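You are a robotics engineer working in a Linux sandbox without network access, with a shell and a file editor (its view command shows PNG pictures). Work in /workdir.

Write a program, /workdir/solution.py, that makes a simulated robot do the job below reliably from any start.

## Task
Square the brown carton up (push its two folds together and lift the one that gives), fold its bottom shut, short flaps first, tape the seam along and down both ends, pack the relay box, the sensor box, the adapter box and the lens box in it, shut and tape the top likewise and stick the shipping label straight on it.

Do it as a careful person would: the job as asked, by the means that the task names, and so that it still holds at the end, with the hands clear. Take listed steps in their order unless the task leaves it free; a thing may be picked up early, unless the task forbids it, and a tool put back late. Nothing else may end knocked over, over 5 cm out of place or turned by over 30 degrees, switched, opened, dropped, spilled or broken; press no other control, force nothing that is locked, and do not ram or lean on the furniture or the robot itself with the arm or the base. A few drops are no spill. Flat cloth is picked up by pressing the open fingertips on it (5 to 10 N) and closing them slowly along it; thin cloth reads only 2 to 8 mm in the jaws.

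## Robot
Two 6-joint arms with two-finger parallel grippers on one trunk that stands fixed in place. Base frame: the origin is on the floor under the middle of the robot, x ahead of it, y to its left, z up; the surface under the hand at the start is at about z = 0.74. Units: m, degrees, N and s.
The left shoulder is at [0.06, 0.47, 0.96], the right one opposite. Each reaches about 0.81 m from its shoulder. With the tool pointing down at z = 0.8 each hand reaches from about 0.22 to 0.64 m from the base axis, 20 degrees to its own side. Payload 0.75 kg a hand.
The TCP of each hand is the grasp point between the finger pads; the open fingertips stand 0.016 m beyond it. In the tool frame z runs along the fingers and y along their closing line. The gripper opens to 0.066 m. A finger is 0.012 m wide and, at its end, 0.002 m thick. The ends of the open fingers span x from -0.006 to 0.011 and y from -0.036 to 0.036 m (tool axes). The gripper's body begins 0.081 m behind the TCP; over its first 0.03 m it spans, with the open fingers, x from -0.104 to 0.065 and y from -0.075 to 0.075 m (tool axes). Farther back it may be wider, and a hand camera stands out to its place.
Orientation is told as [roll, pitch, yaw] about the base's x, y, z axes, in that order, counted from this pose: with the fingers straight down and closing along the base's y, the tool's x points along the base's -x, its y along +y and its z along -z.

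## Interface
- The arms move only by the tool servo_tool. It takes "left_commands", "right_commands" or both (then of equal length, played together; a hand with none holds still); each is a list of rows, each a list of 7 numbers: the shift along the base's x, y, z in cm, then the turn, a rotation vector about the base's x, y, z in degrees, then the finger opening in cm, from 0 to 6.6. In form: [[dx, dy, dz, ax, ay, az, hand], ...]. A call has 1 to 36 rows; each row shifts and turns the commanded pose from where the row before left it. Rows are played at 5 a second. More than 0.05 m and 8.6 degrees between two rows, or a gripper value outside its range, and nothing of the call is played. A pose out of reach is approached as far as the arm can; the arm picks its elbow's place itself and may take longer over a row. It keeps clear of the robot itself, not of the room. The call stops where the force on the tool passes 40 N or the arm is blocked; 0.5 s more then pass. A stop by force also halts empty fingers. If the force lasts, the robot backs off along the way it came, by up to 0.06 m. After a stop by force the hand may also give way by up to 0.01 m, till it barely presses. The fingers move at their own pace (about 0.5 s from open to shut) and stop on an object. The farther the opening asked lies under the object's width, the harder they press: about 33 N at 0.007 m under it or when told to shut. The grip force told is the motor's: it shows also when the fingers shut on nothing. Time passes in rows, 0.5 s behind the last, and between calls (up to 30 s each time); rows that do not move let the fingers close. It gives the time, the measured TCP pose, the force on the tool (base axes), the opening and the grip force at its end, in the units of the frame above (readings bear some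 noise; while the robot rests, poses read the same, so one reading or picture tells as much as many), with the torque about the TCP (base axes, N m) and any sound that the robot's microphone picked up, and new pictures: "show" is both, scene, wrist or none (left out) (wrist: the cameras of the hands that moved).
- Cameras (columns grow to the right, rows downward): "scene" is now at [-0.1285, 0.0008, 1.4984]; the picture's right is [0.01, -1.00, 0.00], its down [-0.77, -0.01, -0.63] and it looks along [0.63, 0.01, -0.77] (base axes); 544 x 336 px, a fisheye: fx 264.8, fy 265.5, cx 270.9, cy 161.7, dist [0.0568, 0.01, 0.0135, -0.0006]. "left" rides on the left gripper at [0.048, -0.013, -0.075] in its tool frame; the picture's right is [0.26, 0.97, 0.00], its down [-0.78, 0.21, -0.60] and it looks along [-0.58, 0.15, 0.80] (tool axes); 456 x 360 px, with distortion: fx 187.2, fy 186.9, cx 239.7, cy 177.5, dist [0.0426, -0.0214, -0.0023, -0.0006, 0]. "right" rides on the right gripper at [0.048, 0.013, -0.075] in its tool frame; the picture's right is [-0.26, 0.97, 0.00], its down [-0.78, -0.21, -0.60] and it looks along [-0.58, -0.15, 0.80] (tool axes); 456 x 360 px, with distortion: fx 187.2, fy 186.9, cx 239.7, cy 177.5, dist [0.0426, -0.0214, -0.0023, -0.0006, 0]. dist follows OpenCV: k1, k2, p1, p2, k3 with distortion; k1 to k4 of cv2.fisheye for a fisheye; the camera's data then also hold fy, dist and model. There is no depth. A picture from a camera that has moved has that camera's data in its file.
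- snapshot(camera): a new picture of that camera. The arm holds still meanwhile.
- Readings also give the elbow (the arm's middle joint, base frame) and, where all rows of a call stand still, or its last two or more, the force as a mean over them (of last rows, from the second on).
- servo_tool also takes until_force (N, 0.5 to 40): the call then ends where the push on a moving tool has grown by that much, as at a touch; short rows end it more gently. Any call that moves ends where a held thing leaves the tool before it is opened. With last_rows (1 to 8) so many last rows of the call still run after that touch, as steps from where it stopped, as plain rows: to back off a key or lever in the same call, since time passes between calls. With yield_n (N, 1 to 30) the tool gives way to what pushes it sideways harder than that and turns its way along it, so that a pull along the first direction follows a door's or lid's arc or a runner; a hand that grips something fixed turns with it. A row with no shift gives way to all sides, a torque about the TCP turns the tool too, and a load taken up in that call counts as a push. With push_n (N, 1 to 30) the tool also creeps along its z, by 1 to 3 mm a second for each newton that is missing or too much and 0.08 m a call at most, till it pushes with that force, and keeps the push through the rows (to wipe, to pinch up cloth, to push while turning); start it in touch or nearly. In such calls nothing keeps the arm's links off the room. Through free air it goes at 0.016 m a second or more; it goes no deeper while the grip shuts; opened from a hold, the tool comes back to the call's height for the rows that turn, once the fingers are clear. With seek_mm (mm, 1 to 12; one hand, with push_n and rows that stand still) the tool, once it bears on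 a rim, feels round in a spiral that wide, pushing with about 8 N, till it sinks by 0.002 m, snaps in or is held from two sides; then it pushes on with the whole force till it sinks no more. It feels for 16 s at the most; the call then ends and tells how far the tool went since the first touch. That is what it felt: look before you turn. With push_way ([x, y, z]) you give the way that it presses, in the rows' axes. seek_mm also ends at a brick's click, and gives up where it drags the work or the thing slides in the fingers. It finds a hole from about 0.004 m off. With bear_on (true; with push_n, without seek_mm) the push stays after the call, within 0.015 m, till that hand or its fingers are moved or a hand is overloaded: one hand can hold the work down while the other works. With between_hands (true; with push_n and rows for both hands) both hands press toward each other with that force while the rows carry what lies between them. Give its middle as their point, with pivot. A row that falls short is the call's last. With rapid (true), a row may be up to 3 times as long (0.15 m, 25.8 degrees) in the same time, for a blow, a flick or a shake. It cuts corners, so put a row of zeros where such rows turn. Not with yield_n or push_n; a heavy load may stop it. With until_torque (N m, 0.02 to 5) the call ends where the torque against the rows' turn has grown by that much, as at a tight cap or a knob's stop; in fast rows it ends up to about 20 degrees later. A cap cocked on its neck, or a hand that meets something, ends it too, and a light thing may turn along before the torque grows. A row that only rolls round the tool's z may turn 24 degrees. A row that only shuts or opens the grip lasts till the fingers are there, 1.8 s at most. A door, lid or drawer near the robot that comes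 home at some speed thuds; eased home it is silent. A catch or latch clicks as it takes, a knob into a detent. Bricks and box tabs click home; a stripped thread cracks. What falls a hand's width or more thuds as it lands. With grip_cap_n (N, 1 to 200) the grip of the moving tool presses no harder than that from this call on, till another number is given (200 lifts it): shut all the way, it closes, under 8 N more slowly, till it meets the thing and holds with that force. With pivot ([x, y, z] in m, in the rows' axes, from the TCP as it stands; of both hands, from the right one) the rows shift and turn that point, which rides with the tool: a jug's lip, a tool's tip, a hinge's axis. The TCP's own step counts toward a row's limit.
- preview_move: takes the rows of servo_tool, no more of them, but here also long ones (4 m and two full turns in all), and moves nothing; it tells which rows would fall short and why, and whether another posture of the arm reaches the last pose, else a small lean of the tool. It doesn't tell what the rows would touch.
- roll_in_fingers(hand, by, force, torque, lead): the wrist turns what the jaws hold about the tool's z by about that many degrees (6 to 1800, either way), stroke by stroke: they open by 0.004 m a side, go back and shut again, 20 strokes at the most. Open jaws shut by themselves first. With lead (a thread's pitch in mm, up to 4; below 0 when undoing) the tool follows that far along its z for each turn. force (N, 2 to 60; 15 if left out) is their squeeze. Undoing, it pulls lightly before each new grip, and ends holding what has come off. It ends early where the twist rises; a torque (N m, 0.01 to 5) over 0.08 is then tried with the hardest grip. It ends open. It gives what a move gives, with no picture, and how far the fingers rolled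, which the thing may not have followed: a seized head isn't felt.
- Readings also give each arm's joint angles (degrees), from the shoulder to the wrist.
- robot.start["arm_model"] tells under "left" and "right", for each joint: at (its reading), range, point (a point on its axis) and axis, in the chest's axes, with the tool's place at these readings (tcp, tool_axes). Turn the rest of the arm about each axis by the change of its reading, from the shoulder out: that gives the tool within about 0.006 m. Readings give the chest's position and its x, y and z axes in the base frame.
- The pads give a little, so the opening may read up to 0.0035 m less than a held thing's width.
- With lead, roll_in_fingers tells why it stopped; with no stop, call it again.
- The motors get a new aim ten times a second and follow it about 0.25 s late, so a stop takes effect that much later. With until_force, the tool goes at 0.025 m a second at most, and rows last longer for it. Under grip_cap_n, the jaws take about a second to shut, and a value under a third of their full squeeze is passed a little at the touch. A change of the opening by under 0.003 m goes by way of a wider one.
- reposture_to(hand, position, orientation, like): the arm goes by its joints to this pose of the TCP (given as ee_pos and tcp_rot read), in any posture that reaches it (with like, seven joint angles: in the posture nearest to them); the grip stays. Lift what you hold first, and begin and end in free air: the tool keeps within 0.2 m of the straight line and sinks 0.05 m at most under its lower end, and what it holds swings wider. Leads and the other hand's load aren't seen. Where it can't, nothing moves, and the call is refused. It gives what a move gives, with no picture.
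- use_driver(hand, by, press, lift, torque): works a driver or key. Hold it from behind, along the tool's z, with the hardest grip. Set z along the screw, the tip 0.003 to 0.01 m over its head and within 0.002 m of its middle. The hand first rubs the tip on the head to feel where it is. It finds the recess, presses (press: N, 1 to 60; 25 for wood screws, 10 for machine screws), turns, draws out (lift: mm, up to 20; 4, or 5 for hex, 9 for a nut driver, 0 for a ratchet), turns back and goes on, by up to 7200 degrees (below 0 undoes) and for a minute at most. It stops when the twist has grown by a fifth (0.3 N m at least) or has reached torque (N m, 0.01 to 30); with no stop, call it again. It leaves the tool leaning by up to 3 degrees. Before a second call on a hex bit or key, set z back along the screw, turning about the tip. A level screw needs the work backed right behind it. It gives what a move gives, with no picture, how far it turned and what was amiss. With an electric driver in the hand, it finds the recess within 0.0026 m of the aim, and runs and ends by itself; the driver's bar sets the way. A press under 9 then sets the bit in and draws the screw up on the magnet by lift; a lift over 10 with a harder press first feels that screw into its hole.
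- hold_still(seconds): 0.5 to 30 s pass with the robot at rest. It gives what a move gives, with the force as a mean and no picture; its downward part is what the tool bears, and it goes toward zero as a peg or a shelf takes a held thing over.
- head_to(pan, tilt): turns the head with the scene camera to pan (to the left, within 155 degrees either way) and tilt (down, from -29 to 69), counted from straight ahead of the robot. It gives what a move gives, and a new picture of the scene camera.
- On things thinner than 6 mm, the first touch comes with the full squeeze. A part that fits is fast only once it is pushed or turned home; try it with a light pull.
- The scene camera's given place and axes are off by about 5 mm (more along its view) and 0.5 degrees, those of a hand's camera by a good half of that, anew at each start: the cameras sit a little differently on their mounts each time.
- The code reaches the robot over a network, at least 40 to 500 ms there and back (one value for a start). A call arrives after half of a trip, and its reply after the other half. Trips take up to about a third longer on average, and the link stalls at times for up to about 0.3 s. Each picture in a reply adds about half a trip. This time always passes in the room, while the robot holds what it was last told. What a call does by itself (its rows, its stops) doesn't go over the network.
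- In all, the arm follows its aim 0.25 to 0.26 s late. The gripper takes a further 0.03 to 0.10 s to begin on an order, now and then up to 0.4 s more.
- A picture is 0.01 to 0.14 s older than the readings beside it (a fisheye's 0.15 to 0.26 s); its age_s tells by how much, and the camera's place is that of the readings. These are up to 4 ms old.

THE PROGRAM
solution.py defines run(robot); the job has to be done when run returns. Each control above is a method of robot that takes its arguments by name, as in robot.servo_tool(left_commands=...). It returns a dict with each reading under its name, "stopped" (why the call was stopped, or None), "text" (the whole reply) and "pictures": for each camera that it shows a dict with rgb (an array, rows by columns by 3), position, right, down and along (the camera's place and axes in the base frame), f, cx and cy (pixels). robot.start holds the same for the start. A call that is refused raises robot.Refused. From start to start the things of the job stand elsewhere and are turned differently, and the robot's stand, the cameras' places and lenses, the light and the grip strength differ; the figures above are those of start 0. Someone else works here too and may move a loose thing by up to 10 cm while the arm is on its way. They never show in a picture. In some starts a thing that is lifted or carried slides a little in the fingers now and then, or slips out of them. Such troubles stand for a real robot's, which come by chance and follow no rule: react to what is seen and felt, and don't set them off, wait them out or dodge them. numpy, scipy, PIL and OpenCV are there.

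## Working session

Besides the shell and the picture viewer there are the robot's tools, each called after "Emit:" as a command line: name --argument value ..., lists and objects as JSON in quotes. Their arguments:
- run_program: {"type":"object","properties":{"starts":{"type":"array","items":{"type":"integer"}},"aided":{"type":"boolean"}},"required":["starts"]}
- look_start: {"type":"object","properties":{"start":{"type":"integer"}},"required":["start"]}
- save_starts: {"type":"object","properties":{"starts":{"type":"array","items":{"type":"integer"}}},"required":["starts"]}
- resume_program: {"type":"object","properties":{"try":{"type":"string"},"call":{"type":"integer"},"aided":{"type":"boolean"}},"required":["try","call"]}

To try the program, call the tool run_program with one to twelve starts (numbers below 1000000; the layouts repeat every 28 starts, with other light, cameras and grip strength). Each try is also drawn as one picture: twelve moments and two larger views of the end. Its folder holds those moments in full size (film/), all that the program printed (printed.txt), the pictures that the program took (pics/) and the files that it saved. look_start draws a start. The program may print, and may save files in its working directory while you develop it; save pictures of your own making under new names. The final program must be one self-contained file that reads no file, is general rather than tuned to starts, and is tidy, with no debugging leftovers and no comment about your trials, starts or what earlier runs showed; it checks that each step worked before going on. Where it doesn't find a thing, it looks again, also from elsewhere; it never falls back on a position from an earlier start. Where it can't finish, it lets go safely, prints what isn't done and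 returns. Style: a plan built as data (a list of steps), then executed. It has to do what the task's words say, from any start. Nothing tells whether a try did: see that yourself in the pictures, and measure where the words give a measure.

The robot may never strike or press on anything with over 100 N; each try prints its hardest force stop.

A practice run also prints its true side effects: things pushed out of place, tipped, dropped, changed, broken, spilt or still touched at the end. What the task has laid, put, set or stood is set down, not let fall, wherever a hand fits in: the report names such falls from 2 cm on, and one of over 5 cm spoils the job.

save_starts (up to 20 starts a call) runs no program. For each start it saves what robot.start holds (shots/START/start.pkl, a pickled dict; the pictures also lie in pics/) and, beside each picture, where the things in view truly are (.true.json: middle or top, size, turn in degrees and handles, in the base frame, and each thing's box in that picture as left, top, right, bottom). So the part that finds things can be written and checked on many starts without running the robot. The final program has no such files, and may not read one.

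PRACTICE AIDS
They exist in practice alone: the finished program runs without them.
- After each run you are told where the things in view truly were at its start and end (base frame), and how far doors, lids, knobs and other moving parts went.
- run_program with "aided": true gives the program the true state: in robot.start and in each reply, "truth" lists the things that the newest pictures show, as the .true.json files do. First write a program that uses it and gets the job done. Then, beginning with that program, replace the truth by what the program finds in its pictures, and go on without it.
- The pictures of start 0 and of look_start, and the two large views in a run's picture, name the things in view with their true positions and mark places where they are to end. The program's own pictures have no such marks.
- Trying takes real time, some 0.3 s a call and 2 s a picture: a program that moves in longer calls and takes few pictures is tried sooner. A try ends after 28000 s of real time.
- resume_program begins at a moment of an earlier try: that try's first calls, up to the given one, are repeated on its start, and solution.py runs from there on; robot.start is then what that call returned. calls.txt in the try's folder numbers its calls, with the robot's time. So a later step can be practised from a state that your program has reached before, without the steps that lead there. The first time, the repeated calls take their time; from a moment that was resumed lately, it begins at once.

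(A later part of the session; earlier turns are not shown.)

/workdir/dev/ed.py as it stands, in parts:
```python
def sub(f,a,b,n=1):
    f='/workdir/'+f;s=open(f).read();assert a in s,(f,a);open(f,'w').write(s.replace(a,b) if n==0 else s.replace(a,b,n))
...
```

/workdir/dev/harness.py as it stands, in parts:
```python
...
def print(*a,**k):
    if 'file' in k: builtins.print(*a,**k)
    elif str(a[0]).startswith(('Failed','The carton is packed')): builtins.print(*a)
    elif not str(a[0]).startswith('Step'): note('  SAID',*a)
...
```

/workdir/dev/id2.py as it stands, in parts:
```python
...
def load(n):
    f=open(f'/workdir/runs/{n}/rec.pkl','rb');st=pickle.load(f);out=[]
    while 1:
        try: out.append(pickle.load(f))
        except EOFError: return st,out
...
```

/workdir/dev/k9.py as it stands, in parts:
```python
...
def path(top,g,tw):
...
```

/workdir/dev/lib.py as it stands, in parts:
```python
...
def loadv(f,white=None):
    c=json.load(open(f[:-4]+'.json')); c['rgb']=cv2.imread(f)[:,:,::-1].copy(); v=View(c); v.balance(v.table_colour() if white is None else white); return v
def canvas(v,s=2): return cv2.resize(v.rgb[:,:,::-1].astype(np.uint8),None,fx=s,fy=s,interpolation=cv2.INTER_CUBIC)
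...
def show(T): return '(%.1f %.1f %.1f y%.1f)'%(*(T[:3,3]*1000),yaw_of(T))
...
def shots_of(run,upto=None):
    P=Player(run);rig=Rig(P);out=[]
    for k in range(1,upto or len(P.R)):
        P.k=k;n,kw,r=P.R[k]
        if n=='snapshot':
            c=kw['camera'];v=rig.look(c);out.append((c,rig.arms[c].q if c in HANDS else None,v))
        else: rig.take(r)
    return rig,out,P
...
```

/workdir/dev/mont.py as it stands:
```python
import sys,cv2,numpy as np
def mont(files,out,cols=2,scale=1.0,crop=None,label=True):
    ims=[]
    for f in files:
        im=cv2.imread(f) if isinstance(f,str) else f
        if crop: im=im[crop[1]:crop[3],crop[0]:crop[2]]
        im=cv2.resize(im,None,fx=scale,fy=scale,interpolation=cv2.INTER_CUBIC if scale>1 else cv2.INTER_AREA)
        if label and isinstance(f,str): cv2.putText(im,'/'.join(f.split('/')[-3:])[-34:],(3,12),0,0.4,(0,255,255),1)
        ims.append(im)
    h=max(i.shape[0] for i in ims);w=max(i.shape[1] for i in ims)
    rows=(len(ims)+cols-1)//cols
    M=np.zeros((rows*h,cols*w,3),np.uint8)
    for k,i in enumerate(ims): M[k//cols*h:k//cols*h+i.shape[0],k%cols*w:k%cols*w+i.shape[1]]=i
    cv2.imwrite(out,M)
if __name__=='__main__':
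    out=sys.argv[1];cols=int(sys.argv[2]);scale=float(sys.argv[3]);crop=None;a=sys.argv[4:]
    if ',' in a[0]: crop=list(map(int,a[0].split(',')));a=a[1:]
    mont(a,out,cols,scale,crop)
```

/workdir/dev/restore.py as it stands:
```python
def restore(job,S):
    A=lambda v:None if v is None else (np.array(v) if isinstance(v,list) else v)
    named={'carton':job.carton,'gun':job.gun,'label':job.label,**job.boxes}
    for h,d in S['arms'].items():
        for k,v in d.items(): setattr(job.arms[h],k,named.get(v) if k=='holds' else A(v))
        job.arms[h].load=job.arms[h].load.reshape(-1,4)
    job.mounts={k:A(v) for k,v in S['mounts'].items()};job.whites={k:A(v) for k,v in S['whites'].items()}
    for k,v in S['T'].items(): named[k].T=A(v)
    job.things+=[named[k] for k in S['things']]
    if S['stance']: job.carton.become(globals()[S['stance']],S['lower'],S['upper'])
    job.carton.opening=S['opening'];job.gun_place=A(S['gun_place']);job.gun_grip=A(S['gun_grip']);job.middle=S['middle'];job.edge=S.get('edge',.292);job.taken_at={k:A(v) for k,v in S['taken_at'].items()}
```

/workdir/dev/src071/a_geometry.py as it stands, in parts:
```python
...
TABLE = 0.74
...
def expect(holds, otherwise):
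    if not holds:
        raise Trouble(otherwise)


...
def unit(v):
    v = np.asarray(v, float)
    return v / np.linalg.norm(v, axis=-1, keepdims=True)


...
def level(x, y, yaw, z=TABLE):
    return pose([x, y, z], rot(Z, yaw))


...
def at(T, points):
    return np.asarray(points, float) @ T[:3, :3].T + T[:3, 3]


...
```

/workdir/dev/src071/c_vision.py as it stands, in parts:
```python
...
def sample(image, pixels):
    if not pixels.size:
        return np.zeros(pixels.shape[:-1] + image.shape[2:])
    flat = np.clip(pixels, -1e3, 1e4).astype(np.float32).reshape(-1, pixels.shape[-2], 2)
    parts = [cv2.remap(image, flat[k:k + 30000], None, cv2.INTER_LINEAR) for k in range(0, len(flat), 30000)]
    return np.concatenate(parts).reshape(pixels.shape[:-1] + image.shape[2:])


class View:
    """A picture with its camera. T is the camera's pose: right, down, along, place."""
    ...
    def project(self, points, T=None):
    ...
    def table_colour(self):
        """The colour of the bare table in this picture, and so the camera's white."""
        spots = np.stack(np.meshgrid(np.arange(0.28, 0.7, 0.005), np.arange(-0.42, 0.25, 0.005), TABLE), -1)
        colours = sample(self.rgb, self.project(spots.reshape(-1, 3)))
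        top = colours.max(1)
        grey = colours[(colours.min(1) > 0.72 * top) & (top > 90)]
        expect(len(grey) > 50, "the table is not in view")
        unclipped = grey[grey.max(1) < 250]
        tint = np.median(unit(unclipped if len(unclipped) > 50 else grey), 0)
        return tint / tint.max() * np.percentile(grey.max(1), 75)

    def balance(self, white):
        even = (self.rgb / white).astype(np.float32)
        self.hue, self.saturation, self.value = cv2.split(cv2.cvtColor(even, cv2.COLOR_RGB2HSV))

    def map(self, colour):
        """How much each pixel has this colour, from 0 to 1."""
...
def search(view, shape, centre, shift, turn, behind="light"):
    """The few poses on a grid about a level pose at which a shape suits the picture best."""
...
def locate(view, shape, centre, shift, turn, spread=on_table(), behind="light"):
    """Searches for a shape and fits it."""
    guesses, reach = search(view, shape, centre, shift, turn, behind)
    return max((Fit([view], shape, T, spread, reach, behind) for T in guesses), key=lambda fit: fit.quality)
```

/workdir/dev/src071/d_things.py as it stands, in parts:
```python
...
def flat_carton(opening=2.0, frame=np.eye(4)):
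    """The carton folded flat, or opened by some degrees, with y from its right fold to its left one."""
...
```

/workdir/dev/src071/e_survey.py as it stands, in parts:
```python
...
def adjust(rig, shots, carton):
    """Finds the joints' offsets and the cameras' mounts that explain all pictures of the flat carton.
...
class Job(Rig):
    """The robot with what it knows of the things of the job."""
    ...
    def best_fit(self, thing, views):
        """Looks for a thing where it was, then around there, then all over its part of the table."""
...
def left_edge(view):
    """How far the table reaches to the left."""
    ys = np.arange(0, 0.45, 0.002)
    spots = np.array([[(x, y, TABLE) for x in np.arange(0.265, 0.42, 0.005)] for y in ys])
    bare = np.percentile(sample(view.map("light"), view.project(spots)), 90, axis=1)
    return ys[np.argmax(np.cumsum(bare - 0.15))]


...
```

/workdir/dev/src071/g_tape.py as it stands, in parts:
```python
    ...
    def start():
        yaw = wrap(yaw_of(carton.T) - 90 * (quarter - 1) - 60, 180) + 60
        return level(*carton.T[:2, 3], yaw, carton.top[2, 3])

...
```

```bash
cd /workdir; cat > /tmp/b.py <<'E'
import sys;sys.path.insert(0,'/workdir/dev')
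from lib import *
for s in [96,97]+list(range(102,112)):
    rig,S,P=shots_of('072_start%d'%s,38)
    C=locate(S[0][2],flat_carton(),level(.4,-.05,0),.16,45).T
    print(s,{k:v.round(0) for k,v in rig.whites.items()})
    for cam in ('scene','left','right'):
        H=[]
        for c,q,v in S:
            if c!=cam: continue
            pts=at(C,np.array([[x,y,0.003] for x in np.linspace(-.05,.05,11) for y in np.linspace(-.05,.05,11)]))
            uv=v.project(pts)
            H.append([np.median(sample(m,uv)) for m in (v.hue,v.saturation,v.value,v.map('card'))]+list(np.median(sample(v.rgb,uv),0)))
        H=np.array(H);print('   ',cam,np.median(H,0).round(2),'sat',H[:,1].min().round(2),H[:,1].max().round(2))
E
python3 /tmp/b.py
```

```text
96 {'scene': array([195., 207., 214.]), 'left': array([212., 215., 218.]), 'right': array([170., 176., 180.])}
    scene [ 34.82   0.45   1.05   1.   205.53 176.3  123.73] sat 0.45 0.45
    left [ 34.87   0.47   1.02   1.   217.   175.96 117.16] sat 0.46 0.47
    right [ 34.78   0.47   1.05   1.   178.09 147.46  98.86] sat 0.47 0.48
97 {'scene': array([226., 235., 237.]), 'left': array([218., 225., 226.]), 'right': array([198., 204., 204.])}
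    scene [ 35.31   0.46   0.91   1.   205.06 172.64 116.12] sat 0.46 0.46
    left [ 34.9    0.48   0.95   1.   206.53 169.38 110.53] sat 0.47 0.48
    right [ 35.12   0.48   0.95   1.   188.28 155.69 101.23] sat 0.47 0.48
102 {'scene': array([236., 233., 236.]), 'left': array([217., 215., 215.]), 'right': array([242., 236., 235.])}
    scene [ 35.37   0.41   0.96   1.   226.92 186.62 134.11] sat 0.41 0.41
    left [ 35.31   0.43   1.03   1.   223.16 181.66 126.08] sat 0.43 0.47
    right [ 35.41   0.43   0.98   1.   235.84 188.5  128.16] sat 0.42 0.44
103 {'scene': array([227., 238., 253.]), 'left': array([242., 219., 183.]), 'right': array([255., 233., 192.])}
    scene [ 33.7    0.38   1.06   1.   239.25 209.28 164.81] sat 0.38 0.38
    left [ 44.88   0.03   0.97   0.   235.78 212.34 173.16] sat 0.03 0.07
    right [ 48.17   0.03   0.95   0.   241.04 219.17 174.59] sat 0.03 0.04
104 {'scene': array([195., 200., 208.]), 'left': array([169., 173., 181.]), 'right': array([197., 202., 209.])}
    scene [ 34.8    0.46   1.02   1.   199.16 164.78 114.96] sat 0.46 0.46
    left [ 34.49   0.48   1.     1.   168.48 137.5   93.  ] sat 0.48 0.49
    right [ 34.52   0.48   0.9    1.   178.3  145.2   98.  ] sat 0.48 0.48
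105 {'scene': array([190., 199., 212.]), 'left': array([173., 179., 191.]), 'right': array([197., 210., 226.])}
    scene [ 33.94   0.46   1.     1.   189.62 159.16 114.48] sat 0.46 0.46
    left [ 33.49   0.47   1.     1.   173.05 142.01 100.51] sat 0.47 0.48
    right [ 33.68   0.47   0.95   1.   187.4  158.88 113.99] sat 0.46 0.47
106 {'scene': array([194., 190., 179.]), 'left': array([203., 189., 171.]), 'right': array([187., 176., 160.])}
    scene [ 36.36   0.49   1.03   1.   200.56 159.34  95.11] sat 0.49 0.49
    left [ 36.21   0.49   1.05   1.   213.91 160.8   92.09] sat 0.49 0.49
    right [ 36.31   0.49   1.04   1.   194.88 148.07  84.69] sat 0.49 0.5
107 {'scene': array([245., 248., 247.]), 'left': array([218., 222., 222.]), 'right': array([197., 198., 195.])}
    scene [ 35.3    0.42   1.01   1.   248.   207.01 145.  ] sat 0.42 0.42
    left [ 35.07   0.44   0.99   1.   215.34 178.23 120.63] sat 0.44 0.45
    right [ 35.2    0.45   0.97   1.   190.5  156.54 104.31] sat 0.44 0.45
108 {'scene': array([195., 200., 206.]), 'left': array([198., 196., 195.]), 'right': array([211., 219., 227.])}
    scene [ 34.94   0.46   1.04   1.   201.8  167.49 114.31] sat 0.46 0.47
    left [ 34.84   0.48   1.09   1.   215.69 171.41 112.03] sat 0.47 0.48
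    right [ 34.84   0.47   0.99   1.   209.13 174.69 119.84] sat 0.47 0.47
109 {'scene': array([199., 208., 216.]), 'left': array([174., 173., 172.]), 'right': array([210., 209., 205.])}
    scene [ 34.98   0.48   0.96   1.   191.69 159.81 108.  ] sat 0.48 0.48
    left [ 34.34   0.5    0.99   1.   171.69 134.91  85.  ] sat 0.5 0.5
    right [ 34.43   0.49   0.9    1.   188.41 147.71  92.29] sat 0.49 0.5
110 {'scene': array([232., 229., 224.]), 'left': array([191., 187., 187.]), 'right': array([200., 195., 193.])}
    scene [ 35.32   0.48   0.95   1.   219.43 173.15 109.59] sat 0.48 0.48
    left [ 34.44   0.5    0.95   1.   180.95 139.28  88.  ] sat 0.5 0.5
    right [ 34.92   0.49   0.95   1.   190.21 145.82  91.54] sat 0.49 0.5
111 {'scene': array([245., 240., 237.]), 'left': array([216., 214., 208.]), 'right': array([231., 223., 219.])}
    scene [ 38.88   0.33   1.     1.   243.88 211.58 159.56] sat 0.32 0.33
    left [ 35.59   0.46   0.99   1.   213.56 172.19 111.9 ] sat 0.4 0.46
    right [ 35.52   0.45   1.     1.   232.06 182.53 121.07] sat 0.38 0.47
```

```bash
cd /workdir; cat > /tmp/c.py <<'E'
import sys;sys.path.insert(0,'/workdir/dev')
from lib import *
ims=[]
for s in [103,111,107]:
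    rig,S,P=shots_of('072_start%d'%s,38)
    done=set()
    for c,q,v in S:
        if c in done: continue
        done.add(c)
        spots = np.stack(np.meshgrid(np.arange(0.28, 0.7, 0.005), np.arange(-0.42, 0.25, 0.005), TABLE), -1)
        uv=v.project(spots.reshape(-1, 3))
        colours = sample(v.rgb, uv)
        top = colours.max(1)
        grey = colours[(colours.min(1) > 0.72 * top) & (top > 90)]
        r=grey.min(1)/grey.max(1)
        print(s,c,len(colours),len(grey),(grey.max(1)<250).sum(),np.histogram(r,np.arange(.72,1.01,.02))[0], np.median(grey,0), np.percentile(grey.max(1),[10,25,50,75,90]))
        im=canvas(v,1);ims.append(cv2.resize(im,(544,400)))
cv2.imwrite('view/a.png',np.vstack([np.hstack(ims[i:i+3]) for i in range(0,9,3)]))
E
python3 /tmp/c.py; ls shots | wc -l; ls runs | wc -l
```

```text
103 scene 11256 6418 4366 [ 269  111  142   93  139  151  162  460 2120  899  494  433  452  493] [217.9922 224.2676 233.9297] [190.9631 220.8784 239.8779 252.7026 254.869 ]
103 left 11256 4799 3950 [1258  871  149   65  140  883  644  335  144  113   51   39   30   77] [221.3555 210.2188 181.0293] [206.3316 223.5908 232.124  242.2246 254.2969]
103 right 11256 6131 2999 [1619  590  342  302  161  573  557  326  331  403  365  282  122  158] [238.5312 230.5938 204.4883] [224.0156 241.9834 250.334  254.6304 255.    ]
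111 scene 11256 6815 6659 [ 287  242  304  145  113  137  154  127  188  212  305  501 3090 1010] [239.9688 230.1562 222.4688] [199.3703 222.7246 241.8125 244.7441 245.6234]
111 left 11256 2239 2169 [   8    9   11   11   23   15   21   27   53   61   74  464 1429   33] [198.8438 197.3125 192.5146] [147.3438 176.1777 199.625  215.5938 227.007 ]
111 right 11256 2668 2654 [  31   26   21   25   29   21   28   45   53   79  310 1936   63    1] [205.0386 195.686  190.7686] [152.2012 183.2759 205.0386 231.2891 243.4929]
107 scene 11256 5951 4662 [  74   65   67   56   80   84   87  125   96  125  184  229  489 4190] [222.9004 223.375  221.7627] [183.7217 203.4976 226.7188 247.6387 254.666 ]
107 left 11256 2114 2029 [ 18  28  22  12  11  13   6  22  28  35  26  84 966 843] [195.8418 199.2261 197.4233] [146.634  178.0576 199.9609 222.3257 236.9022]
107 right 11256 3535 3524 [  40   46   40   33   42   48   40   35   59   80   83  196  887 1906] [182.4688 182.6816 179.875 ] [149.7717 167.6875 184.4375 198.2026 209.5436]
28
176
```

View /workdir/view/a.png

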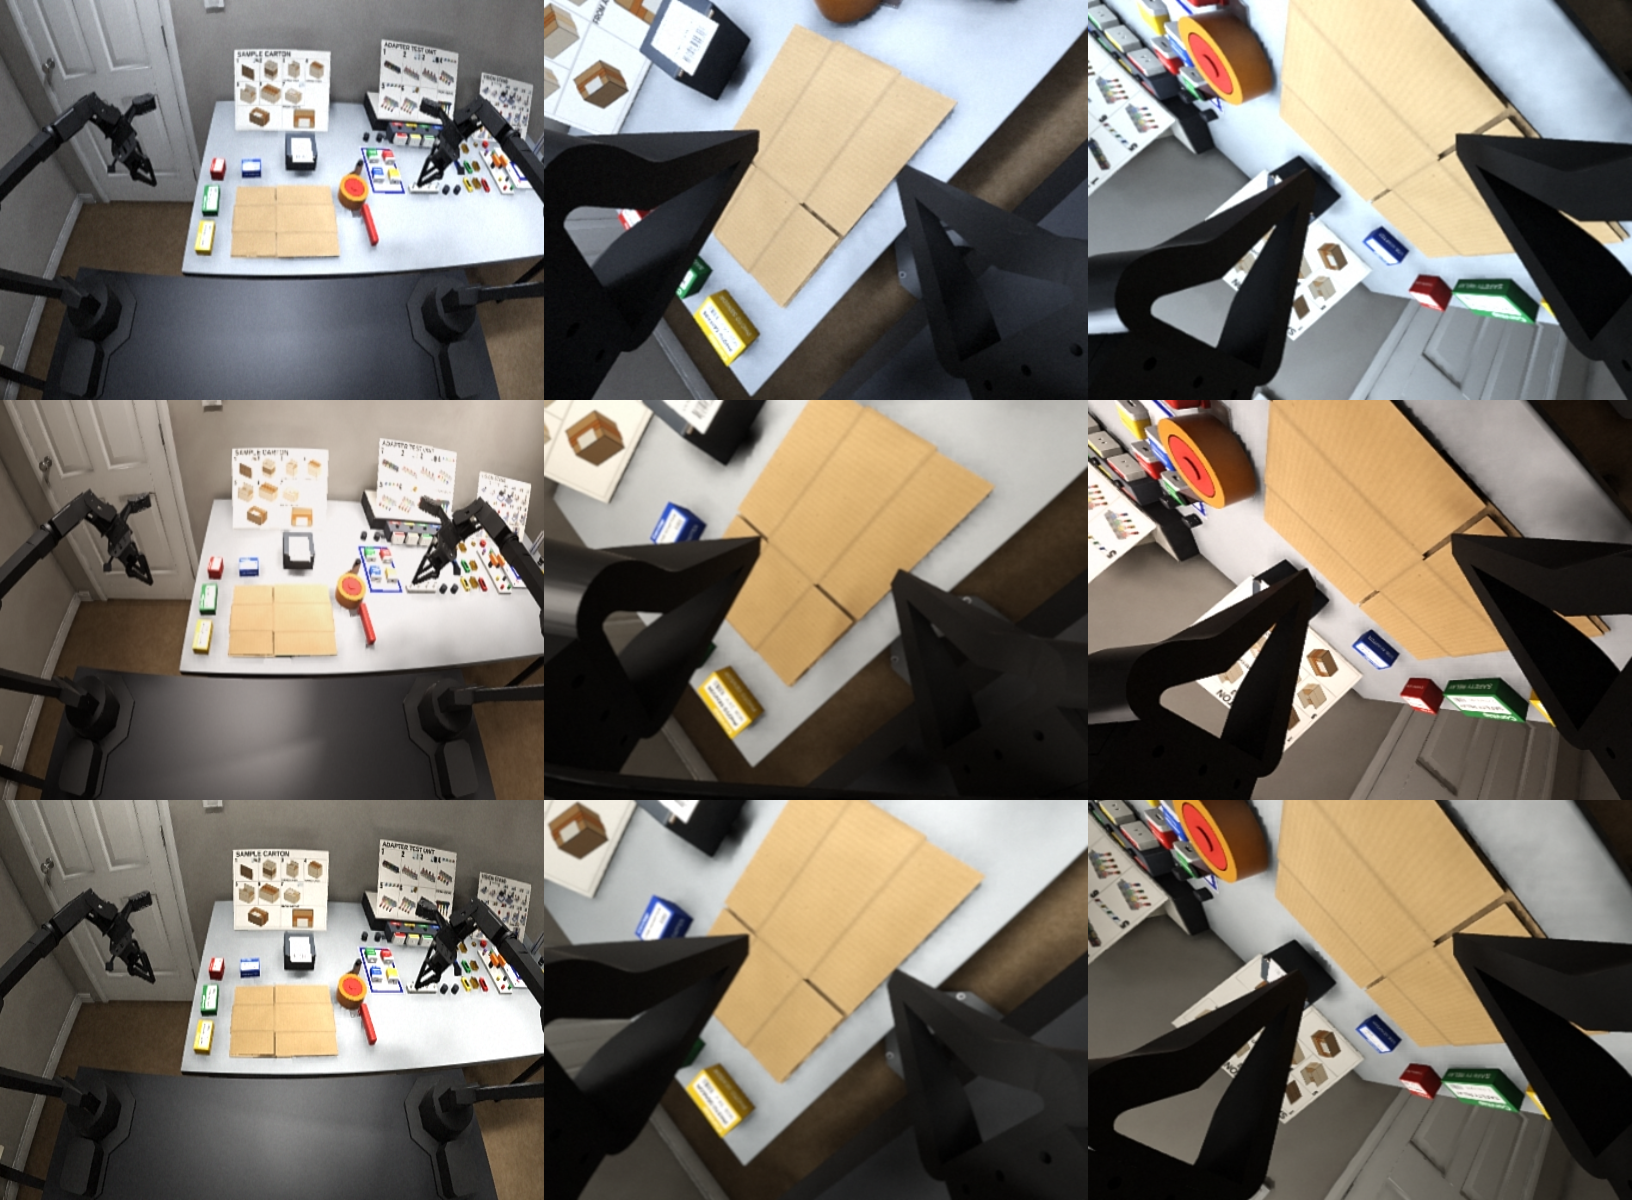

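```bash
cd /workdir; cat > /tmp/e.py <<'E'
import sys;sys.path.insert(0,'/workdir/dev')
from ed import *
sub('src/c_vision.py','''        """The colour of the bare table in this picture, and so the camera's white."""''','''        """The colour of the bare table, and so the camera's white. Card may look as pale, but is always warmer."""''')
sub('src/c_vision.py','''        grey = colours[(colours.min(1) > 0.72 * top) & (top > 90)]
        expect(len(grey) > 50, "the table is not in view")
''','''        pale = colours[(colours.min(1) > 0.66 * top) & (top > 90)]
        expect(len(pale) > 200, "the table is not in view")
        coolness = pale[:, 2] / pale[:, 0]
        grey = pale[coolness > 0.86 * np.percentile(coolness, 88)]
''')
E
cat dev/ed.py; cp src/c_vision.py /tmp/c_old.py; python3 /tmp/e.py
cat > /tmp/d.py <<'E'
import sys;sys.path.insert(0,'/workdir/dev')
from lib import *
import re
def old(self):
        spots = np.stack(np.meshgrid(np.arange(0.28, 0.7, 0.005), np.arange(-0.42, 0.25, 0.005), TABLE), -1)
        colours = sample(self.rgb, self.project(spots.reshape(-1, 3)))
        top = colours.max(1)
        grey = colours[(colours.min(1) > 0.72 * top) & (top > 90)]
        unclipped = grey[grey.max(1) < 250]
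        tint = np.median(unit(unclipped if len(unclipped) > 50 else grey), 0)
        return tint / tint.max() * np.percentile(grey.max(1), 75)
seen_=set()
for d in sorted(glob.glob('/workdir/runs/*_start*'),reverse=True):
    m=re.search(r'(\d+)_start(\d+)$',d)
    if not m or int(m[1])<44 or m[2] in seen_: continue
    out=[]
    for cam in ('scene','left','right'):
        fs=sorted(glob.glob(d+'/pics/*_%s.png'%cam))
        fs=[f for f in fs if not os.path.basename(f).startswith('000')]
        if cam=='scene': fs=fs[1:]
        if not fs: break
        try: v=loadv(fs[0])
        except Exception as e: out.append(str(e)); continue
        a,b=old(v),v.table_colour()
        out.append('%s %s d%s'%(cam[0],b.round().astype(int),(b-a).round().astype(int)))
    if len(out)==3: seen_.add(m[2]);print(os.path.basename(d),*out)
E
python3 /tmp/d.py
```

```text
def sub(f,a,b,n=1):
    f='/workdir/'+f;s=open(f).read();assert a in s,(f,a);open(f,'w').write(s.replace(a,b) if n==0 else s.replace(a,b,n))
def cut(f,a,b,new):
    """replaces from the start of a up to the start of b"""
    f='/workdir/'+f;s=open(f).read();i=s.index(a);j=s.index(b,i+1) if b else len(s);open(f,'w').write(s[:i]+new+s[j:])
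072_start97 s [226 235 237] d[0 0 0] l [218 225 226] d[0 0 0] r [198 204 204] d[0 0 0]
072_start96 s [196 207 215] d[0 0 0] l [212 214 218] d[0 0 0] r [168 174 178] d[-2 -2 -2]
072_start111 s [245 240 238] d[0 0 1] l [216 214 208] d[0 0 0] r [231 222 218] d[-1 -1 -1]
072_start110 s [231 228 224] d[-1  0  0] l [191 187 187] d[0 0 0] r [200 195 193] d[0 0 0]
072_start109 s [200 208 217] d[0 0 1] l [173 172 171] d[-1 -1 -1] r [210 209 205] d[0 0 0]
072_start108 s [194 200 206] d[0 0 0] l [198 196 195] d[0 0 0] r [211 219 228] d[0 0 0]
072_start107 s [245 247 247] d[0 0 0] l [218 222 222] d[0 0 0] r [197 198 194] d[-1  0  0]
072_start106 s [194 190 179] d[0 0 0] l [203 189 171] d[0 0 0] r [187 176 160] d[0 0 0]
072_start105 s [190 199 212] d[0 0 0] l [173 180 192] d[1 1 1] r [196 209 226] d[0 0 0]
072_start104 s [195 200 208] d[0 0 0] l [168 173 181] d[0 0 0] r [197 202 209] d[0 0 0]
072_start103 s [226 237 253] d[-1  0  0] l [212 230 253] d[-30  10  70] r [213 235 255] d[-41   1  63]
072_start102 s [235 232 236] d[-1 -1 -1] l [217 215 215] d[0 0 0] r [242 236 235] d[0 0 0]
064_start68 s [208 211 219] d[-1  0  0] l [181 187 196] d[0 0 0] r [184 192 206] d[-1 -1 -1]
064_start40 s [223 226 221] d[1 1 1] l [185 196 190] d[0 0 0] r [177 178 169] d[0 0 0]
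064_start12 s [205 213 216] d[0 0 0] l [198 207 215] d[0 0 0] r [196 203 206] d[0 0 0]
060_start90 s [211 198 186] d[0 0 0] l [224 218 208] d[0 0 0] r [218 219 217] d[0 0 0]
060_start72 s [204 217 213] d[0 0 1] l [171 179 177] d[0 0 0] r [194 194 186] d[0 0 0]
059_start95 s [242 240 233] d[0 0 0] l [249 253 255] d[0 0 0] r [221 220 214] d[0 0 0]
059_start94 s [200 195 182] d[0 0 0] l [247 243 229] d[0 0 0] r [200 187 171] d[0 0 0]
059_start93 s [217 217 215] d[0 0 0] l [173 176 176] d[0 0 0] r [186 191 193] d[0 0 0]
059_start92 s [242 236 230] d[0 0 0] l [248 246 239] d[0 0 0] r [221 215 209] d[0 0 0]
059_start91 s [191 189 188] d[-1 -1 -1] l [186 179 174] d[0 0 0] r [202 212 215] d[0 0 0]
059_start89 s [178 177 175] d[0 0 0] l [170 171 168] d[0 0 0] r [174 178 176] d[0 0 0]
059_start88 s [212 209 210] d[0 0 0] l [210 206 200] d[0 0 0] r [225 216 208] d[0 0 0]
059_start87 s [166 177 185] d[0 0 0] l [169 177 184] d[0 0 0] r [194 198 202] d[0 0 0]
059_start86 s [244 249 246] d[0 0 0] l [182 180 175] d[0 0 0] r [197 196 187] d[0 0 0]
059_start85 s [216 224 237] d[0 0 1] l [203 212 228] d[0 0 0] r [189 199 216] d[0 1 1]
059_start84 s [218 219 219] d[0 0 1] l [203 201 201] d[0 0 0] r [226 220 224] d[0 0 0]
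054_start73 s [213 217 219] d[0 0 0] l [173 178 179] d[0 0 0] r [224 223 220] d[0 0 0]
054_start69 s [232 232 230] d[0 0 0] l [230 227 217] d[0 0 0] r [243 240 231] d[0 0 0]
054_start67 s [254 246 236] d[0 0 0] l [202 198 191] d[-1 -1 -1] r [206 210 207] d[-1 -1 -1]
054_start65 s [185 192 194] d[0 0 0] l [145 145 145] d[0 0 0] r [233 235 239] d[0 0 0]
054_start64 s [203 206 206] d[0 0 0] l [219 219 223] d[0 0 0] r [218 219 216] d[0 0 0]
054_start63 s [226 222 218] d[-1 -1  0] l [204 204 197] d[0 0 0] r [212 210 201] d[-1 -1 -1]
054_start60 s [213 205 198] d[0 0 0] l [209 210 211] d[0 0 0] r [201 203 208] d[0 0 0]
054_start59 s [206 209 210] d[0 0 0] l [202 207 211] d[0 0 0] r [217 212 201] d[0 0 0]
054_start58 s [205 217 231] d[0 0 1] l [189 194 206] d[0 0 1] r [175 178 188] d[-1 -1 -1]
054_start57 s [222 225 230] d[0 0 0] l [196 212 227] d[0 0 0] r [187 196 205] d[1 1 1]
054_start56 s [215 211 207] d[0 0 0] l [186 202 208] d[0 0 0] r [185 195 196] d[0 0 1]
051_start44 s [202 214 218] d[0 1 1] l [180 176 175] d[0 0 0] r [225 219 213] d[0 0 0]
051_start42 s [178 177 182] d[-1 -1 -1] l [187 186 189] d[0 0 0] r [174 173 180] d[0 0 0]
051_start36 s [219 218 211] d[0 0 0] l [180 182 179] d[0 0 0] r [222 220 218] d[0 0 0]
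051_start35 s [225 198 176] d[0 0 0] l [203 193 179] d[0 0 0] r [206 193 178] d[-1  0  0]
051_start31 s [216 215 197] d[0 0 0] l [195 194 184] d[-1 -1 -1] r [207 207 201] d[0 0 0]
051_start30 s [197 200 200] d[0 0 0] l [184 196 198] d[0 0 0] r [190 193 193] d[0 0 0]
051_start28 s [222 224 220] d[0 0 0] l [211 213 207] d[0 0 0] r [191 194 187] d[0 0 0]
051_start20 s [229 242 255] d[-1  0  0] l [224 241 255] d[-1 -1  0] r [220 233 247] d[1 1 1]
051_start17 s [190 188 179] d[0 0 0] l [200 199 192] d[0 0 0] r [172 174 168] d[0 0 0]
051_start11 s [194 187 176] d[0 0 0] l [202 196 184] d[0 0 0] r [197 189 175] d[0 0 0]
050_start8 s [222 230 243] d[1 2 2] l [202 214 226] d[0 0 0] r [208 205 208] d[0 0 0]
050_start6 s [230 229 221] d[0 0 0] l [253 255 242] d[0 0 0] r [214 212 203] d[0 0 0]
050_start5 s [234 230 227] d[0 0 0] l [249 244 237] d[0 0 0] r [204 211 214] d[0 0 0]
050_start4 s [217 219 206] d[0 0 0] l [197 201 194] d[0 0 0] r [205 205 193] d[0 0 0]
050_start19 s [206 210 226] d[0 0 1] l [202 210 220] d[1 1 1] r [180 180 187] d[0 0 0]
050_start18 s [173 179 186] d[0 0 0] l [178 187 198] d[0 0 0] r [148 155 163] d[0 0 0]
050_start15 s [198 204 207] d[0 0 0] l [187 191 189] d[0 0 0] r [205 201 195] d[-1 -1  0]
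050_start14 s [229 222 211] d[0 0 0] l [239 246 242] d[1 1 1] r [168 157 146] d[0 0 0]
050_start13 s [255 247 238] d[0 0 0] l [198 195 190] d[0 0 0] r [235 234 223] d[0 0 0]
050_start10 s [194 192 188] d[0 0 0] l [247 243 236] d[0 0 0] r [203 198 191] d[-1 -1  0]
049_start9 s [255 254 245] d[0 0 0] l [234 234 225] d[0 0 0] r [231 231 224] d[0 0 0]
049_start7 s [207 207 210] d[-1 -1 -1] l [198 195 188] d[0 0 0] r [208 215 218] d[0 0 0]
049_start3 s [189 199 210] d[0 0 1] l [201 205 211] d[0 0 0] r [176 192 204] d[0 0 0]
049_start2 s [235 235 237] d[0 0 0] l [190 191 195] d[0 0 0] r [220 211 211] d[0 0 0]
049_start16 s [204 200 196] d[0 0 0] l [195 202 203] d[0 0 0] r [238 232 226] d[0 0 0]
049_start1 s [193 200 205] d[0 0 0] l [170 180 182] d[0 0 0] r [183 185 185] d[0 0 0]
049_start0 s [199 209 218] d[0 0 0] l [197 210 222] d[0 0 0] r [213 223 232] d[0 0 0]
047_start22 s [246 242 226] d[0 0 0] l [233 232 220] d[-1  0  0] r [231 226 212] d[0 0 0]
```

Emit:
save_starts --starts '[1000,1001,1002,1003,1004,1005,1006,1007,1008,1009,1010,1011,1012,1013,1014,1015,1016,1017,1018,1019]'

```text
shots/1000: start.pkl, pics/000_scene.true.json, pics/000_right.true.json, pics/000_left.true.json
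shots/1001: start.pkl, pics/000_scene.true.json, pics/000_right.true.json, pics/000_left.true.json
shots/1002: start.pkl, pics/000_scene.true.json, pics/000_right.true.json, pics/000_left.true.json
shots/1003: start.pkl, pics/000_scene.true.json, pics/000_right.true.json, pics/000_left.true.json
shots/1004: start.pkl, pics/000_scene.true.json, pics/000_right.true.json, pics/000_left.true.json
shots/1005: start.pkl, pics/000_scene.true.json, pics/000_right.true.json, pics/000_left.true.json
shots/1006: start.pkl, pics/000_scene.true.json, pics/000_right.true.json, pics/000_left.true.json
shots/1007: start.pkl, pics/000_scene.true.json, pics/000_right.true.json, pics/000_left.true.json
shots/1008: start.pkl, pics/000_scene.true.json, pics/000_right.true.json, pics/000_left.true.json
shots/1009: start.pkl, pics/000_scene.true.json, pics/000_right.true.json, pics/000_left.true.json
shots/1010: start.pkl, pics/000_scene.true.json, pics/000_right.true.json, pics/000_left.true.json
shots/1011: start.pkl, pics/000_scene.true.json, pics/000_right.true.json, pics/000_left.true.json
shots/1012: start.pkl, pics/000_scene.true.json, pics/000_right.true.json, pics/000_left.true.json
shots/1013: start.pkl, pics/000_scene.true.json, pics/000_right.true.json, pics/000_left.true.json
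shots/1014: start.pkl, pics/000_scene.true.json, pics/000_right.true.json, pics/000_left.true.json
shots/1015: start.pkl, pics/000_scene.true.json, pics/000_right.true.json, pics/000_left.true.json
shots/1016: start.pkl, pics/000_scene.true.json, pics/000_right.true.json, pics/000_left.true.json
shots/1017: start.pkl, pics/000_scene.true.json, pics/000_right.true.json, pics/000_left.true.json
shots/1018: start.pkl, pics/000_scene.true.json, pics/000_right.true.json, pics/000_left.true.json
shots/1019: start.pkl, pics/000_scene.true.json, pics/000_right.true.json, pics/000_left.true.json
```

```bash
cd /workdir; cat > /tmp/f.py <<'E'
import sys;sys.path.insert(0,'/workdir/dev')
from lib import *
from multiprocessing import Pool
def one(s):
    rig,S,P=shots_of('072_start%d'%s,38)
    C=locate(S[0][2],flat_carton(),level(.4,-.05,0),.16,45).T
    global note
    note=lambda *a,**k:None
    k=[i for i,x in enumerate(S) if x[0]!='scene']
    adjust(rig,S[k[0]-1:k[-1]+1],C)
    shots,rims,edges,ms,cams,T,x=adjust.last
    o=[]
    for cam in ('left','right','scene'):
        m=np.concatenate([m for sh,m in zip(shots,ms) if sh[0]==cam]);n=sum(len(r.points) for sh,r in zip(shots,rims) if sh[0]==cam)
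        o.append('%s good %.2f found %.2f'%(cam,np.mean(np.abs(m)<1.2),len(m)/n))
    return s,o,show(T)
with Pool(4) as p:
    for r in p.map(one,[96,97]+list(range(102,112))): print(*r)
E
python3 /tmp/f.py; nproc; cat src/k_plan.py
```

```text
adjust [ 1.6   0.58 -0.83 -3.01 -2.23 -1.68 -0.2   0.04 -0.01 -0.74 -0.15  0.61] [-0.9  2.6  0.7  0.2  0.1  0.1 -4.  -0.1  1.3 -0.2  0.1  0.1  0.1 -0.4  4.   0.4  0.   0.3] [-0.04 -0.14  0.11] {'left': np.float64(0.98), 'right': np.float64(0.97), 'scene': np.float64(0.98)} (413.0 -46.7 740.0 y-0.6)
adjust [-1.56 -0.29  0.67  3.78 -0.51 -1.04 -0.62 -0.02 -0.14  2.3  -0.47 -0.05] [-1.5  1.4  0.7 -0.   0.3  0.2 -0.9  1.3  1.8 -0.   0.   0.1 -0.2 -0.   2.5  0.1 -0.1  0. ] [-0.23  0.05  0.08] {'left': np.float64(0.97), 'right': np.float64(0.95), 'scene': np.float64(0.99)} (411.6 -45.0 740.0 y0.3)
adjust [-0.49 -0.16  0.21  1.9  -1.79  2.07  0.49  0.1   0.02 -1.95 -1.3  -4.23] [ 0.6  1.5  1.8  0.   0.  -0.   0.2  2.6  0.2  0.1  0.1  0.   1.1  1.1  3.3 -0.3  0.2  0.1] [-0.13  0.02  0.19] {'left': np.float64(0.97), 'right': np.float64(0.97), 'scene': np.float64(1.0)} (415.1 -47.6 740.0 y-0.1)
adjust [-0.33 -0.1  -0.14  1.99 -0.22  2.31 -0.09  0.22 -0.44  0.14  1.03 -0.26] [ 0.7 -1.3 -0.2  0.1 -0.  -0.  -0.1  1.   3.7  0.2 -0.2 -0.1  3.7 -1.3  1.   0.1  0.6  0.5] [-0.04  0.17  0.04] {'left': np.float64(0.97), 'right': np.float64(0.94), 'scene': np.float64(0.96)} (427.3 -158.0 740.0 y34.7)
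adjust [-0.24  0.24 -0.35  0.33  0.01  2.3   0.75  0.2  -0.29 -1.87 -0.52 -1.04] [ 2.1 -3.6  7.5  0.1  0.  -0.  -2.5  0.9  0.4 -0.1  0.   0.   0.9 -1.4  3.6  0.4  0.1  0.2] [-0.1   0.03  0.1 ] {'left': np.float64(0.99), 'right': np.float64(0.93), 'scene': np.float64(0.98)} (412.5 -44.7 740.0 y0.1)
adjust [-1.54 -0.31  0.41  3.94  0.51 -1.03  0.05 -0.21  0.4  -0.2  -0.03 -5.04] [ 0.7 -2.3  5.6  0.   0.2  0.1  3.3 -0.2 -5.6 -0.1 -0.1 -0.1  0.5  4.3  5.4 -0.4  0.1  0.5] [-0.12 -0.06  0.2 ] {'left': np.float64(0.99), 'right': np.float64(0.97), 'scene': np.float64(0.99)} (407.9 -44.9 740.0 y0.2)
adjust [ 1.64 -0.02  0.25 -3.21 -1.63  1.3  -0.01 -0.13  0.72 -1.91  0.46 -1.59] [-0.5 -1.8 -1.3 -0.   0.2  0.2  0.1  1.  -1.6 -0.5  0.   0.   0.9  2.8  4.1 -0.2  0.3  0.7] [-0.05 -0.13  0.14] {'left': np.float64(0.97), 'right': np.float64(0.97), 'scene': np.float64(0.99)} (408.4 -48.1 740.0 y-0.5)
adjust [ 0.12  0.04 -0.14 -0.04  0.33  0.03  0.37  0.15  0.11 -1.67  0.29 -1.24] [ 0.8  0.7  0.1  0.1  0.  -0.   0.5 -0.6  5.  -0.2  0.2  0.1  5.   0.3  1.6  0.   0.7 -0.2] [-0.14 -0.01  0.06] {'left': np.float64(0.97), 'right': np.float64(0.93), 'scene': np.float64(1.0)} (408.5 -46.0 740.0 y-0.0)
adjust [-0.81 -0.05  0.27  0.75  0.42  1.38 -0.32 -0.07  0.18  2.13 -1.69 -3.09] [-0.3 -0.5  1.8 -0.   0.2  0.1 -0.5  0.1  1.3 -0.3  0.  -0.  -1.2  2.6  3.5 -0.2 -0.3 -0.3] [-0.12  0.1   0.11] {'left': np.float64(0.99), 'right': np.float64(0.97), 'scene': np.float64(1.0)} (412.0 -41.3 740.0 y0.6)
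adjust [-0.42 -0.17  0.07  2.63 -0.03  2.23  0.41  0.39 -0.26 -2.99  1.98  1.61] [-0.4 -1.4  0.1 -0.1 -0.  -0.  -0.1  3.6  3.  -0.1  0.1  0.   1.2  0.6 -5.4 -0.   0.4  0.6] [-0.14 -0.01 -0.25] {'left': np.float64(0.97), 'right': np.float64(0.97), 'scene': np.float64(0.95)} (368.6 -84.1 740.0 y-16.7)
adjust [-0.56  0.   -0.39  1.93  0.32 -1.54  1.02  0.2  -0.25 -2.6  -0.49 -1.57] [ 3.3  1.2 -0.2 -0.   0.   0.  -0.7 -0.3  4.  -0.3  0.   0.   1.7 -1.3  3.   0.2  0.2 -0.2] [-0.08  0.19  0.15] {'left': np.float64(0.98), 'right': np.float64(0.97), 'scene': np.float64(0.94)} (410.7 -45.4 740.0 y0.2)
adjust [-0.49  0.27 -0.73  0.58  1.14 -0.69 -0.6  -0.04  0.24  2.39 -1.47 -1.4 ] [ 0.4  2.3 -5.7  0.1  0.1  0.1 -2.3  0.6 -1.4 -0.2  0.   0.   1.5 -1.1  3.4  0.   0.2 -0.1] [-0.1  -0.14  0.21] {'left': np.float64(0.97), 'right': np.float64(0.95), 'scene': np.float64(1.0)} (413.3 -41.6 740.0 y0.5)
96 ['left good 0.97 found 0.73', 'right good 0.94 found 0.65', 'scene good 0.96 found 0.89'] (427.3 -158.0 740.0 y34.7)
97 ['left good 0.97 found 0.61', 'right good 0.97 found 0.50', 'scene good 0.95 found 0.87'] (368.6 -84.1 740.0 y-16.7)
102 ['left good 0.97 found 0.75', 'right good 0.97 found 0.72', 'scene good 0.99 found 1.00'] (408.4 -48.1 740.0 y-0.5)
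103 ['left good 0.98 found 0.74', 'right good 0.97 found 0.75', 'scene good 0.98 found 1.00'] (413.0 -46.7 740.0 y-0.6)
104 ['left good 0.97 found 0.75', 'right good 0.95 found 0.73', 'scene good 0.99 found 1.00'] (411.6 -45.0 740.0 y0.3)
105 ['left good 0.99 found 0.74', 'right good 0.93 found 0.68', 'scene good 0.98 found 1.00'] (412.5 -44.7 740.0 y0.1)
106 ['left good 0.97 found 0.75', 'right good 0.93 found 0.72', 'scene good 1.00 found 1.00'] (408.5 -46.0 740.0 y-0.0)
107 ['left good 0.98 found 0.76', 'right good 0.97 found 0.71', 'scene good 0.94 found 1.00'] (410.7 -45.4 740.0 y0.2)
108 ['left good 0.97 found 0.74', 'right good 0.97 found 0.73', 'scene good 1.00 found 1.00'] (415.1 -47.6 740.0 y-0.1)
109 ['left good 0.99 found 0.74', 'right good 0.97 found 0.70', 'scene good 0.99 found 1.00'] (407.9 -44.9 740.0 y0.2)
110 ['left good 0.99 found 0.74', 'right good 0.97 found 0.71', 'scene good 1.00 found 1.00'] (412.0 -41.3 740.0 y0.6)
111 ['left good 0.97 found 0.75', 'right good 0.95 found 0.73', 'scene good 1.00 found 0.84'] (413.3 -41.6 740.0 y0.5)
2
# ---------------------------------------------------------------- the job

def finish(job):
    job.lift(0.08, *HANDS)


PLAN = [
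    ("calibrate the arms and cameras", calibrate),
    ("find the things", find_all),
    ("make room for the carton", make_room),
    ("square the carton up", square_up),
    ("stand it bottom up", stand_bottom_up, (0.36, -0.05, 10)),
    ("fold the short bottom flaps", fold_short_flaps, 150),
    ("fold the long bottom flaps", fold_long_flaps),
    ("tape the bottom seam from one end", tape_seam),
    ("turn the carton a quarter round", spin, 1, (0.36, -0.01, 102)),
    ("turn it another quarter", spin, 2, (0.375, -0.045, 106)),
    ("tape the bottom seam from the other end", tape_seam),
    ("turn the carton upright", turn_upright, (0.355, -0.02, 14)),
    ("spread the long top flaps", spread_long_flaps),
    ("pack the relay box", pack, "relay"),
    ("pack the sensor box", pack, "sensor"),
    ("draw the lens box near", clear_the_way, "lens"),
    ("pack the adapter box", pack, "adapter"),
    ("pack the lens box", pack, "lens"),
    ("set the carton straight", set_straight, (0.355, -0.02, 14)),
    ("fold the short top flaps", fold_short_flaps, 135),
    ("fold the long top flaps", fold_long_flaps),
    ("tape the top seam from one end", tape_seam),
    ("turn the carton a quarter round", spin, 1, (0.36, -0.01, 104)),
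    ("turn it another quarter", spin, 2, (0.375, -0.045, 110)),
    ("tape the top seam from the other end", tape_seam),
    ("make room for the label", push_left, 0.1),
    ("take the label", take_label),
    ("stick the label on", stick_label),
    ("look at the label", check_label),
    ("clear the hands", finish),
]


def back_off(job):
    """Draws the hands back from what they touch; only the one that holds the flaps shut stays."""
    for hand, arm in job.arms.items():
        if arm.holds is not job.carton and arm.now[2, 3] < 1.02:
            if arm.holds is None and arm.gap > arm.grip + 0.002:
                job.insist(leg(rows=3, **{hand + "_grip": min(OPEN, arm.gap + 0.01)}))
            back = shifted(arm.now, 0.01 * Z - 0.025 * arm.now[:3, 2])
            job.insist(leg(0.015, **{hand: back}), leg(**{hand: shifted(back, 0.06 * Z)}))


def attempt(job, step, *arguments):
    """Carries a step out, three times at the most, and tells whether it worked."""
    for _ in range(3):
        try:
            step(job, *arguments)
            return True
        except (Trouble, job.robot.Refused) as trouble:
            note("TROUBLE", trouble)  #D
            print(f"Trouble: {trouble}.")
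        with contextlib.suppress(Trouble, job.robot.Refused):
            back_off(job)
    return False


def let_go(job):
    """Sets down what the hands still hold and draws them clear."""
    if has_gun(job):
        lay_gun_down(job)
    for name in BOXES:
        if has_box(job, name):
            put_box_back(job, name)
    job.left.carry()
    back_off(job)


def run(robot):
    job = Job(robot)
    for number, (words, step, *arguments) in enumerate(PLAN):
        begin(words)  #D
        print(f"Step {number + 1}: {words}.")
        if not attempt(job, step, *arguments):
            attempt(job, let_go)
            print("Failed:", words); return  #D
            print("Not done: " + "; ".join(entry[0] for entry in PLAN[number:]) + ".")
            return
    print("The carton is packed, taped and labelled.")
```

```bash
cd /workdir; cat > /tmp/g.py <<'E'
import sys;sys.path.insert(0,'/workdir/dev')
from lib import *
from multiprocessing import Pool
class R:
    Refused=KeyError
    def __init__(s,n): s.start=pickle.load(open(f'/workdir/shots/{n}/start.pkl','rb'))
def one(n):
    job=Job(R(n));v=View(job.robot.start['pictures']['scene']);w=v.table_colour();v.balance(w)
    T=json.load(open(f'/workdir/shots/{n}/pics/000_scene.true.json'))
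    T=T if isinstance(T,list) else T.get('things',T)
    tr={t['name']:t for t in T}
    o=[str(n),str(w.round().astype(int)),'edge %.2f'%left_edge(v)]
    for th in (job.carton,job.gun,job.label,*job.boxes.values()):
        f=job.best_fit(th,[v])
        c=[t for k,t in tr.items() if th.name in k]
        p=np.array(c[0].get('middle',c[0].get('top')))[:2] if c else np.zeros(2)
        o.append('%s %.2f/%d'%(th.name[:3],f.quality,1000*np.linalg.norm(f.T[:2,3]-p)))
    return o
with Pool(4) as p:
    for r in p.map(one,range(1000,1020)): print(*r)
E
time python3 /tmp/g.py; python3 dev/mont.py view/b.png 5 0.7 shots/10??/pics/000_scene.png
```

```text
multiprocessing.pool.RemoteTraceback: 
"""
Traceback (most recent call last):
  File "/tmp/g.py", line 16, in one
    p=np.array(c[0].get('middle',c[0].get('top')))[:2] if c else np.zeros(2)
      ~~~~~~~~~~~~~~~~~~~~~~~~~~~~~~~~~~~~~~~~~~~~^^^^
IndexError: too many indices for array: array is 0-dimensional, but 1 were indexed
"""

The above exception was the direct cause of the following exception:

Traceback (most recent call last):
  File "/tmp/g.py", line 20, in <module>
    for r in p.map(one,range(1000,1020)): print(*r)
             ~~~~~^^^^^^^^^^^^^^^^^^^^^^
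IndexError: too many indices for array: array is 0-dimensional, but 1 were indexed

real	0m13.520s
user	0m25.397s
sys	0m0.229s
```

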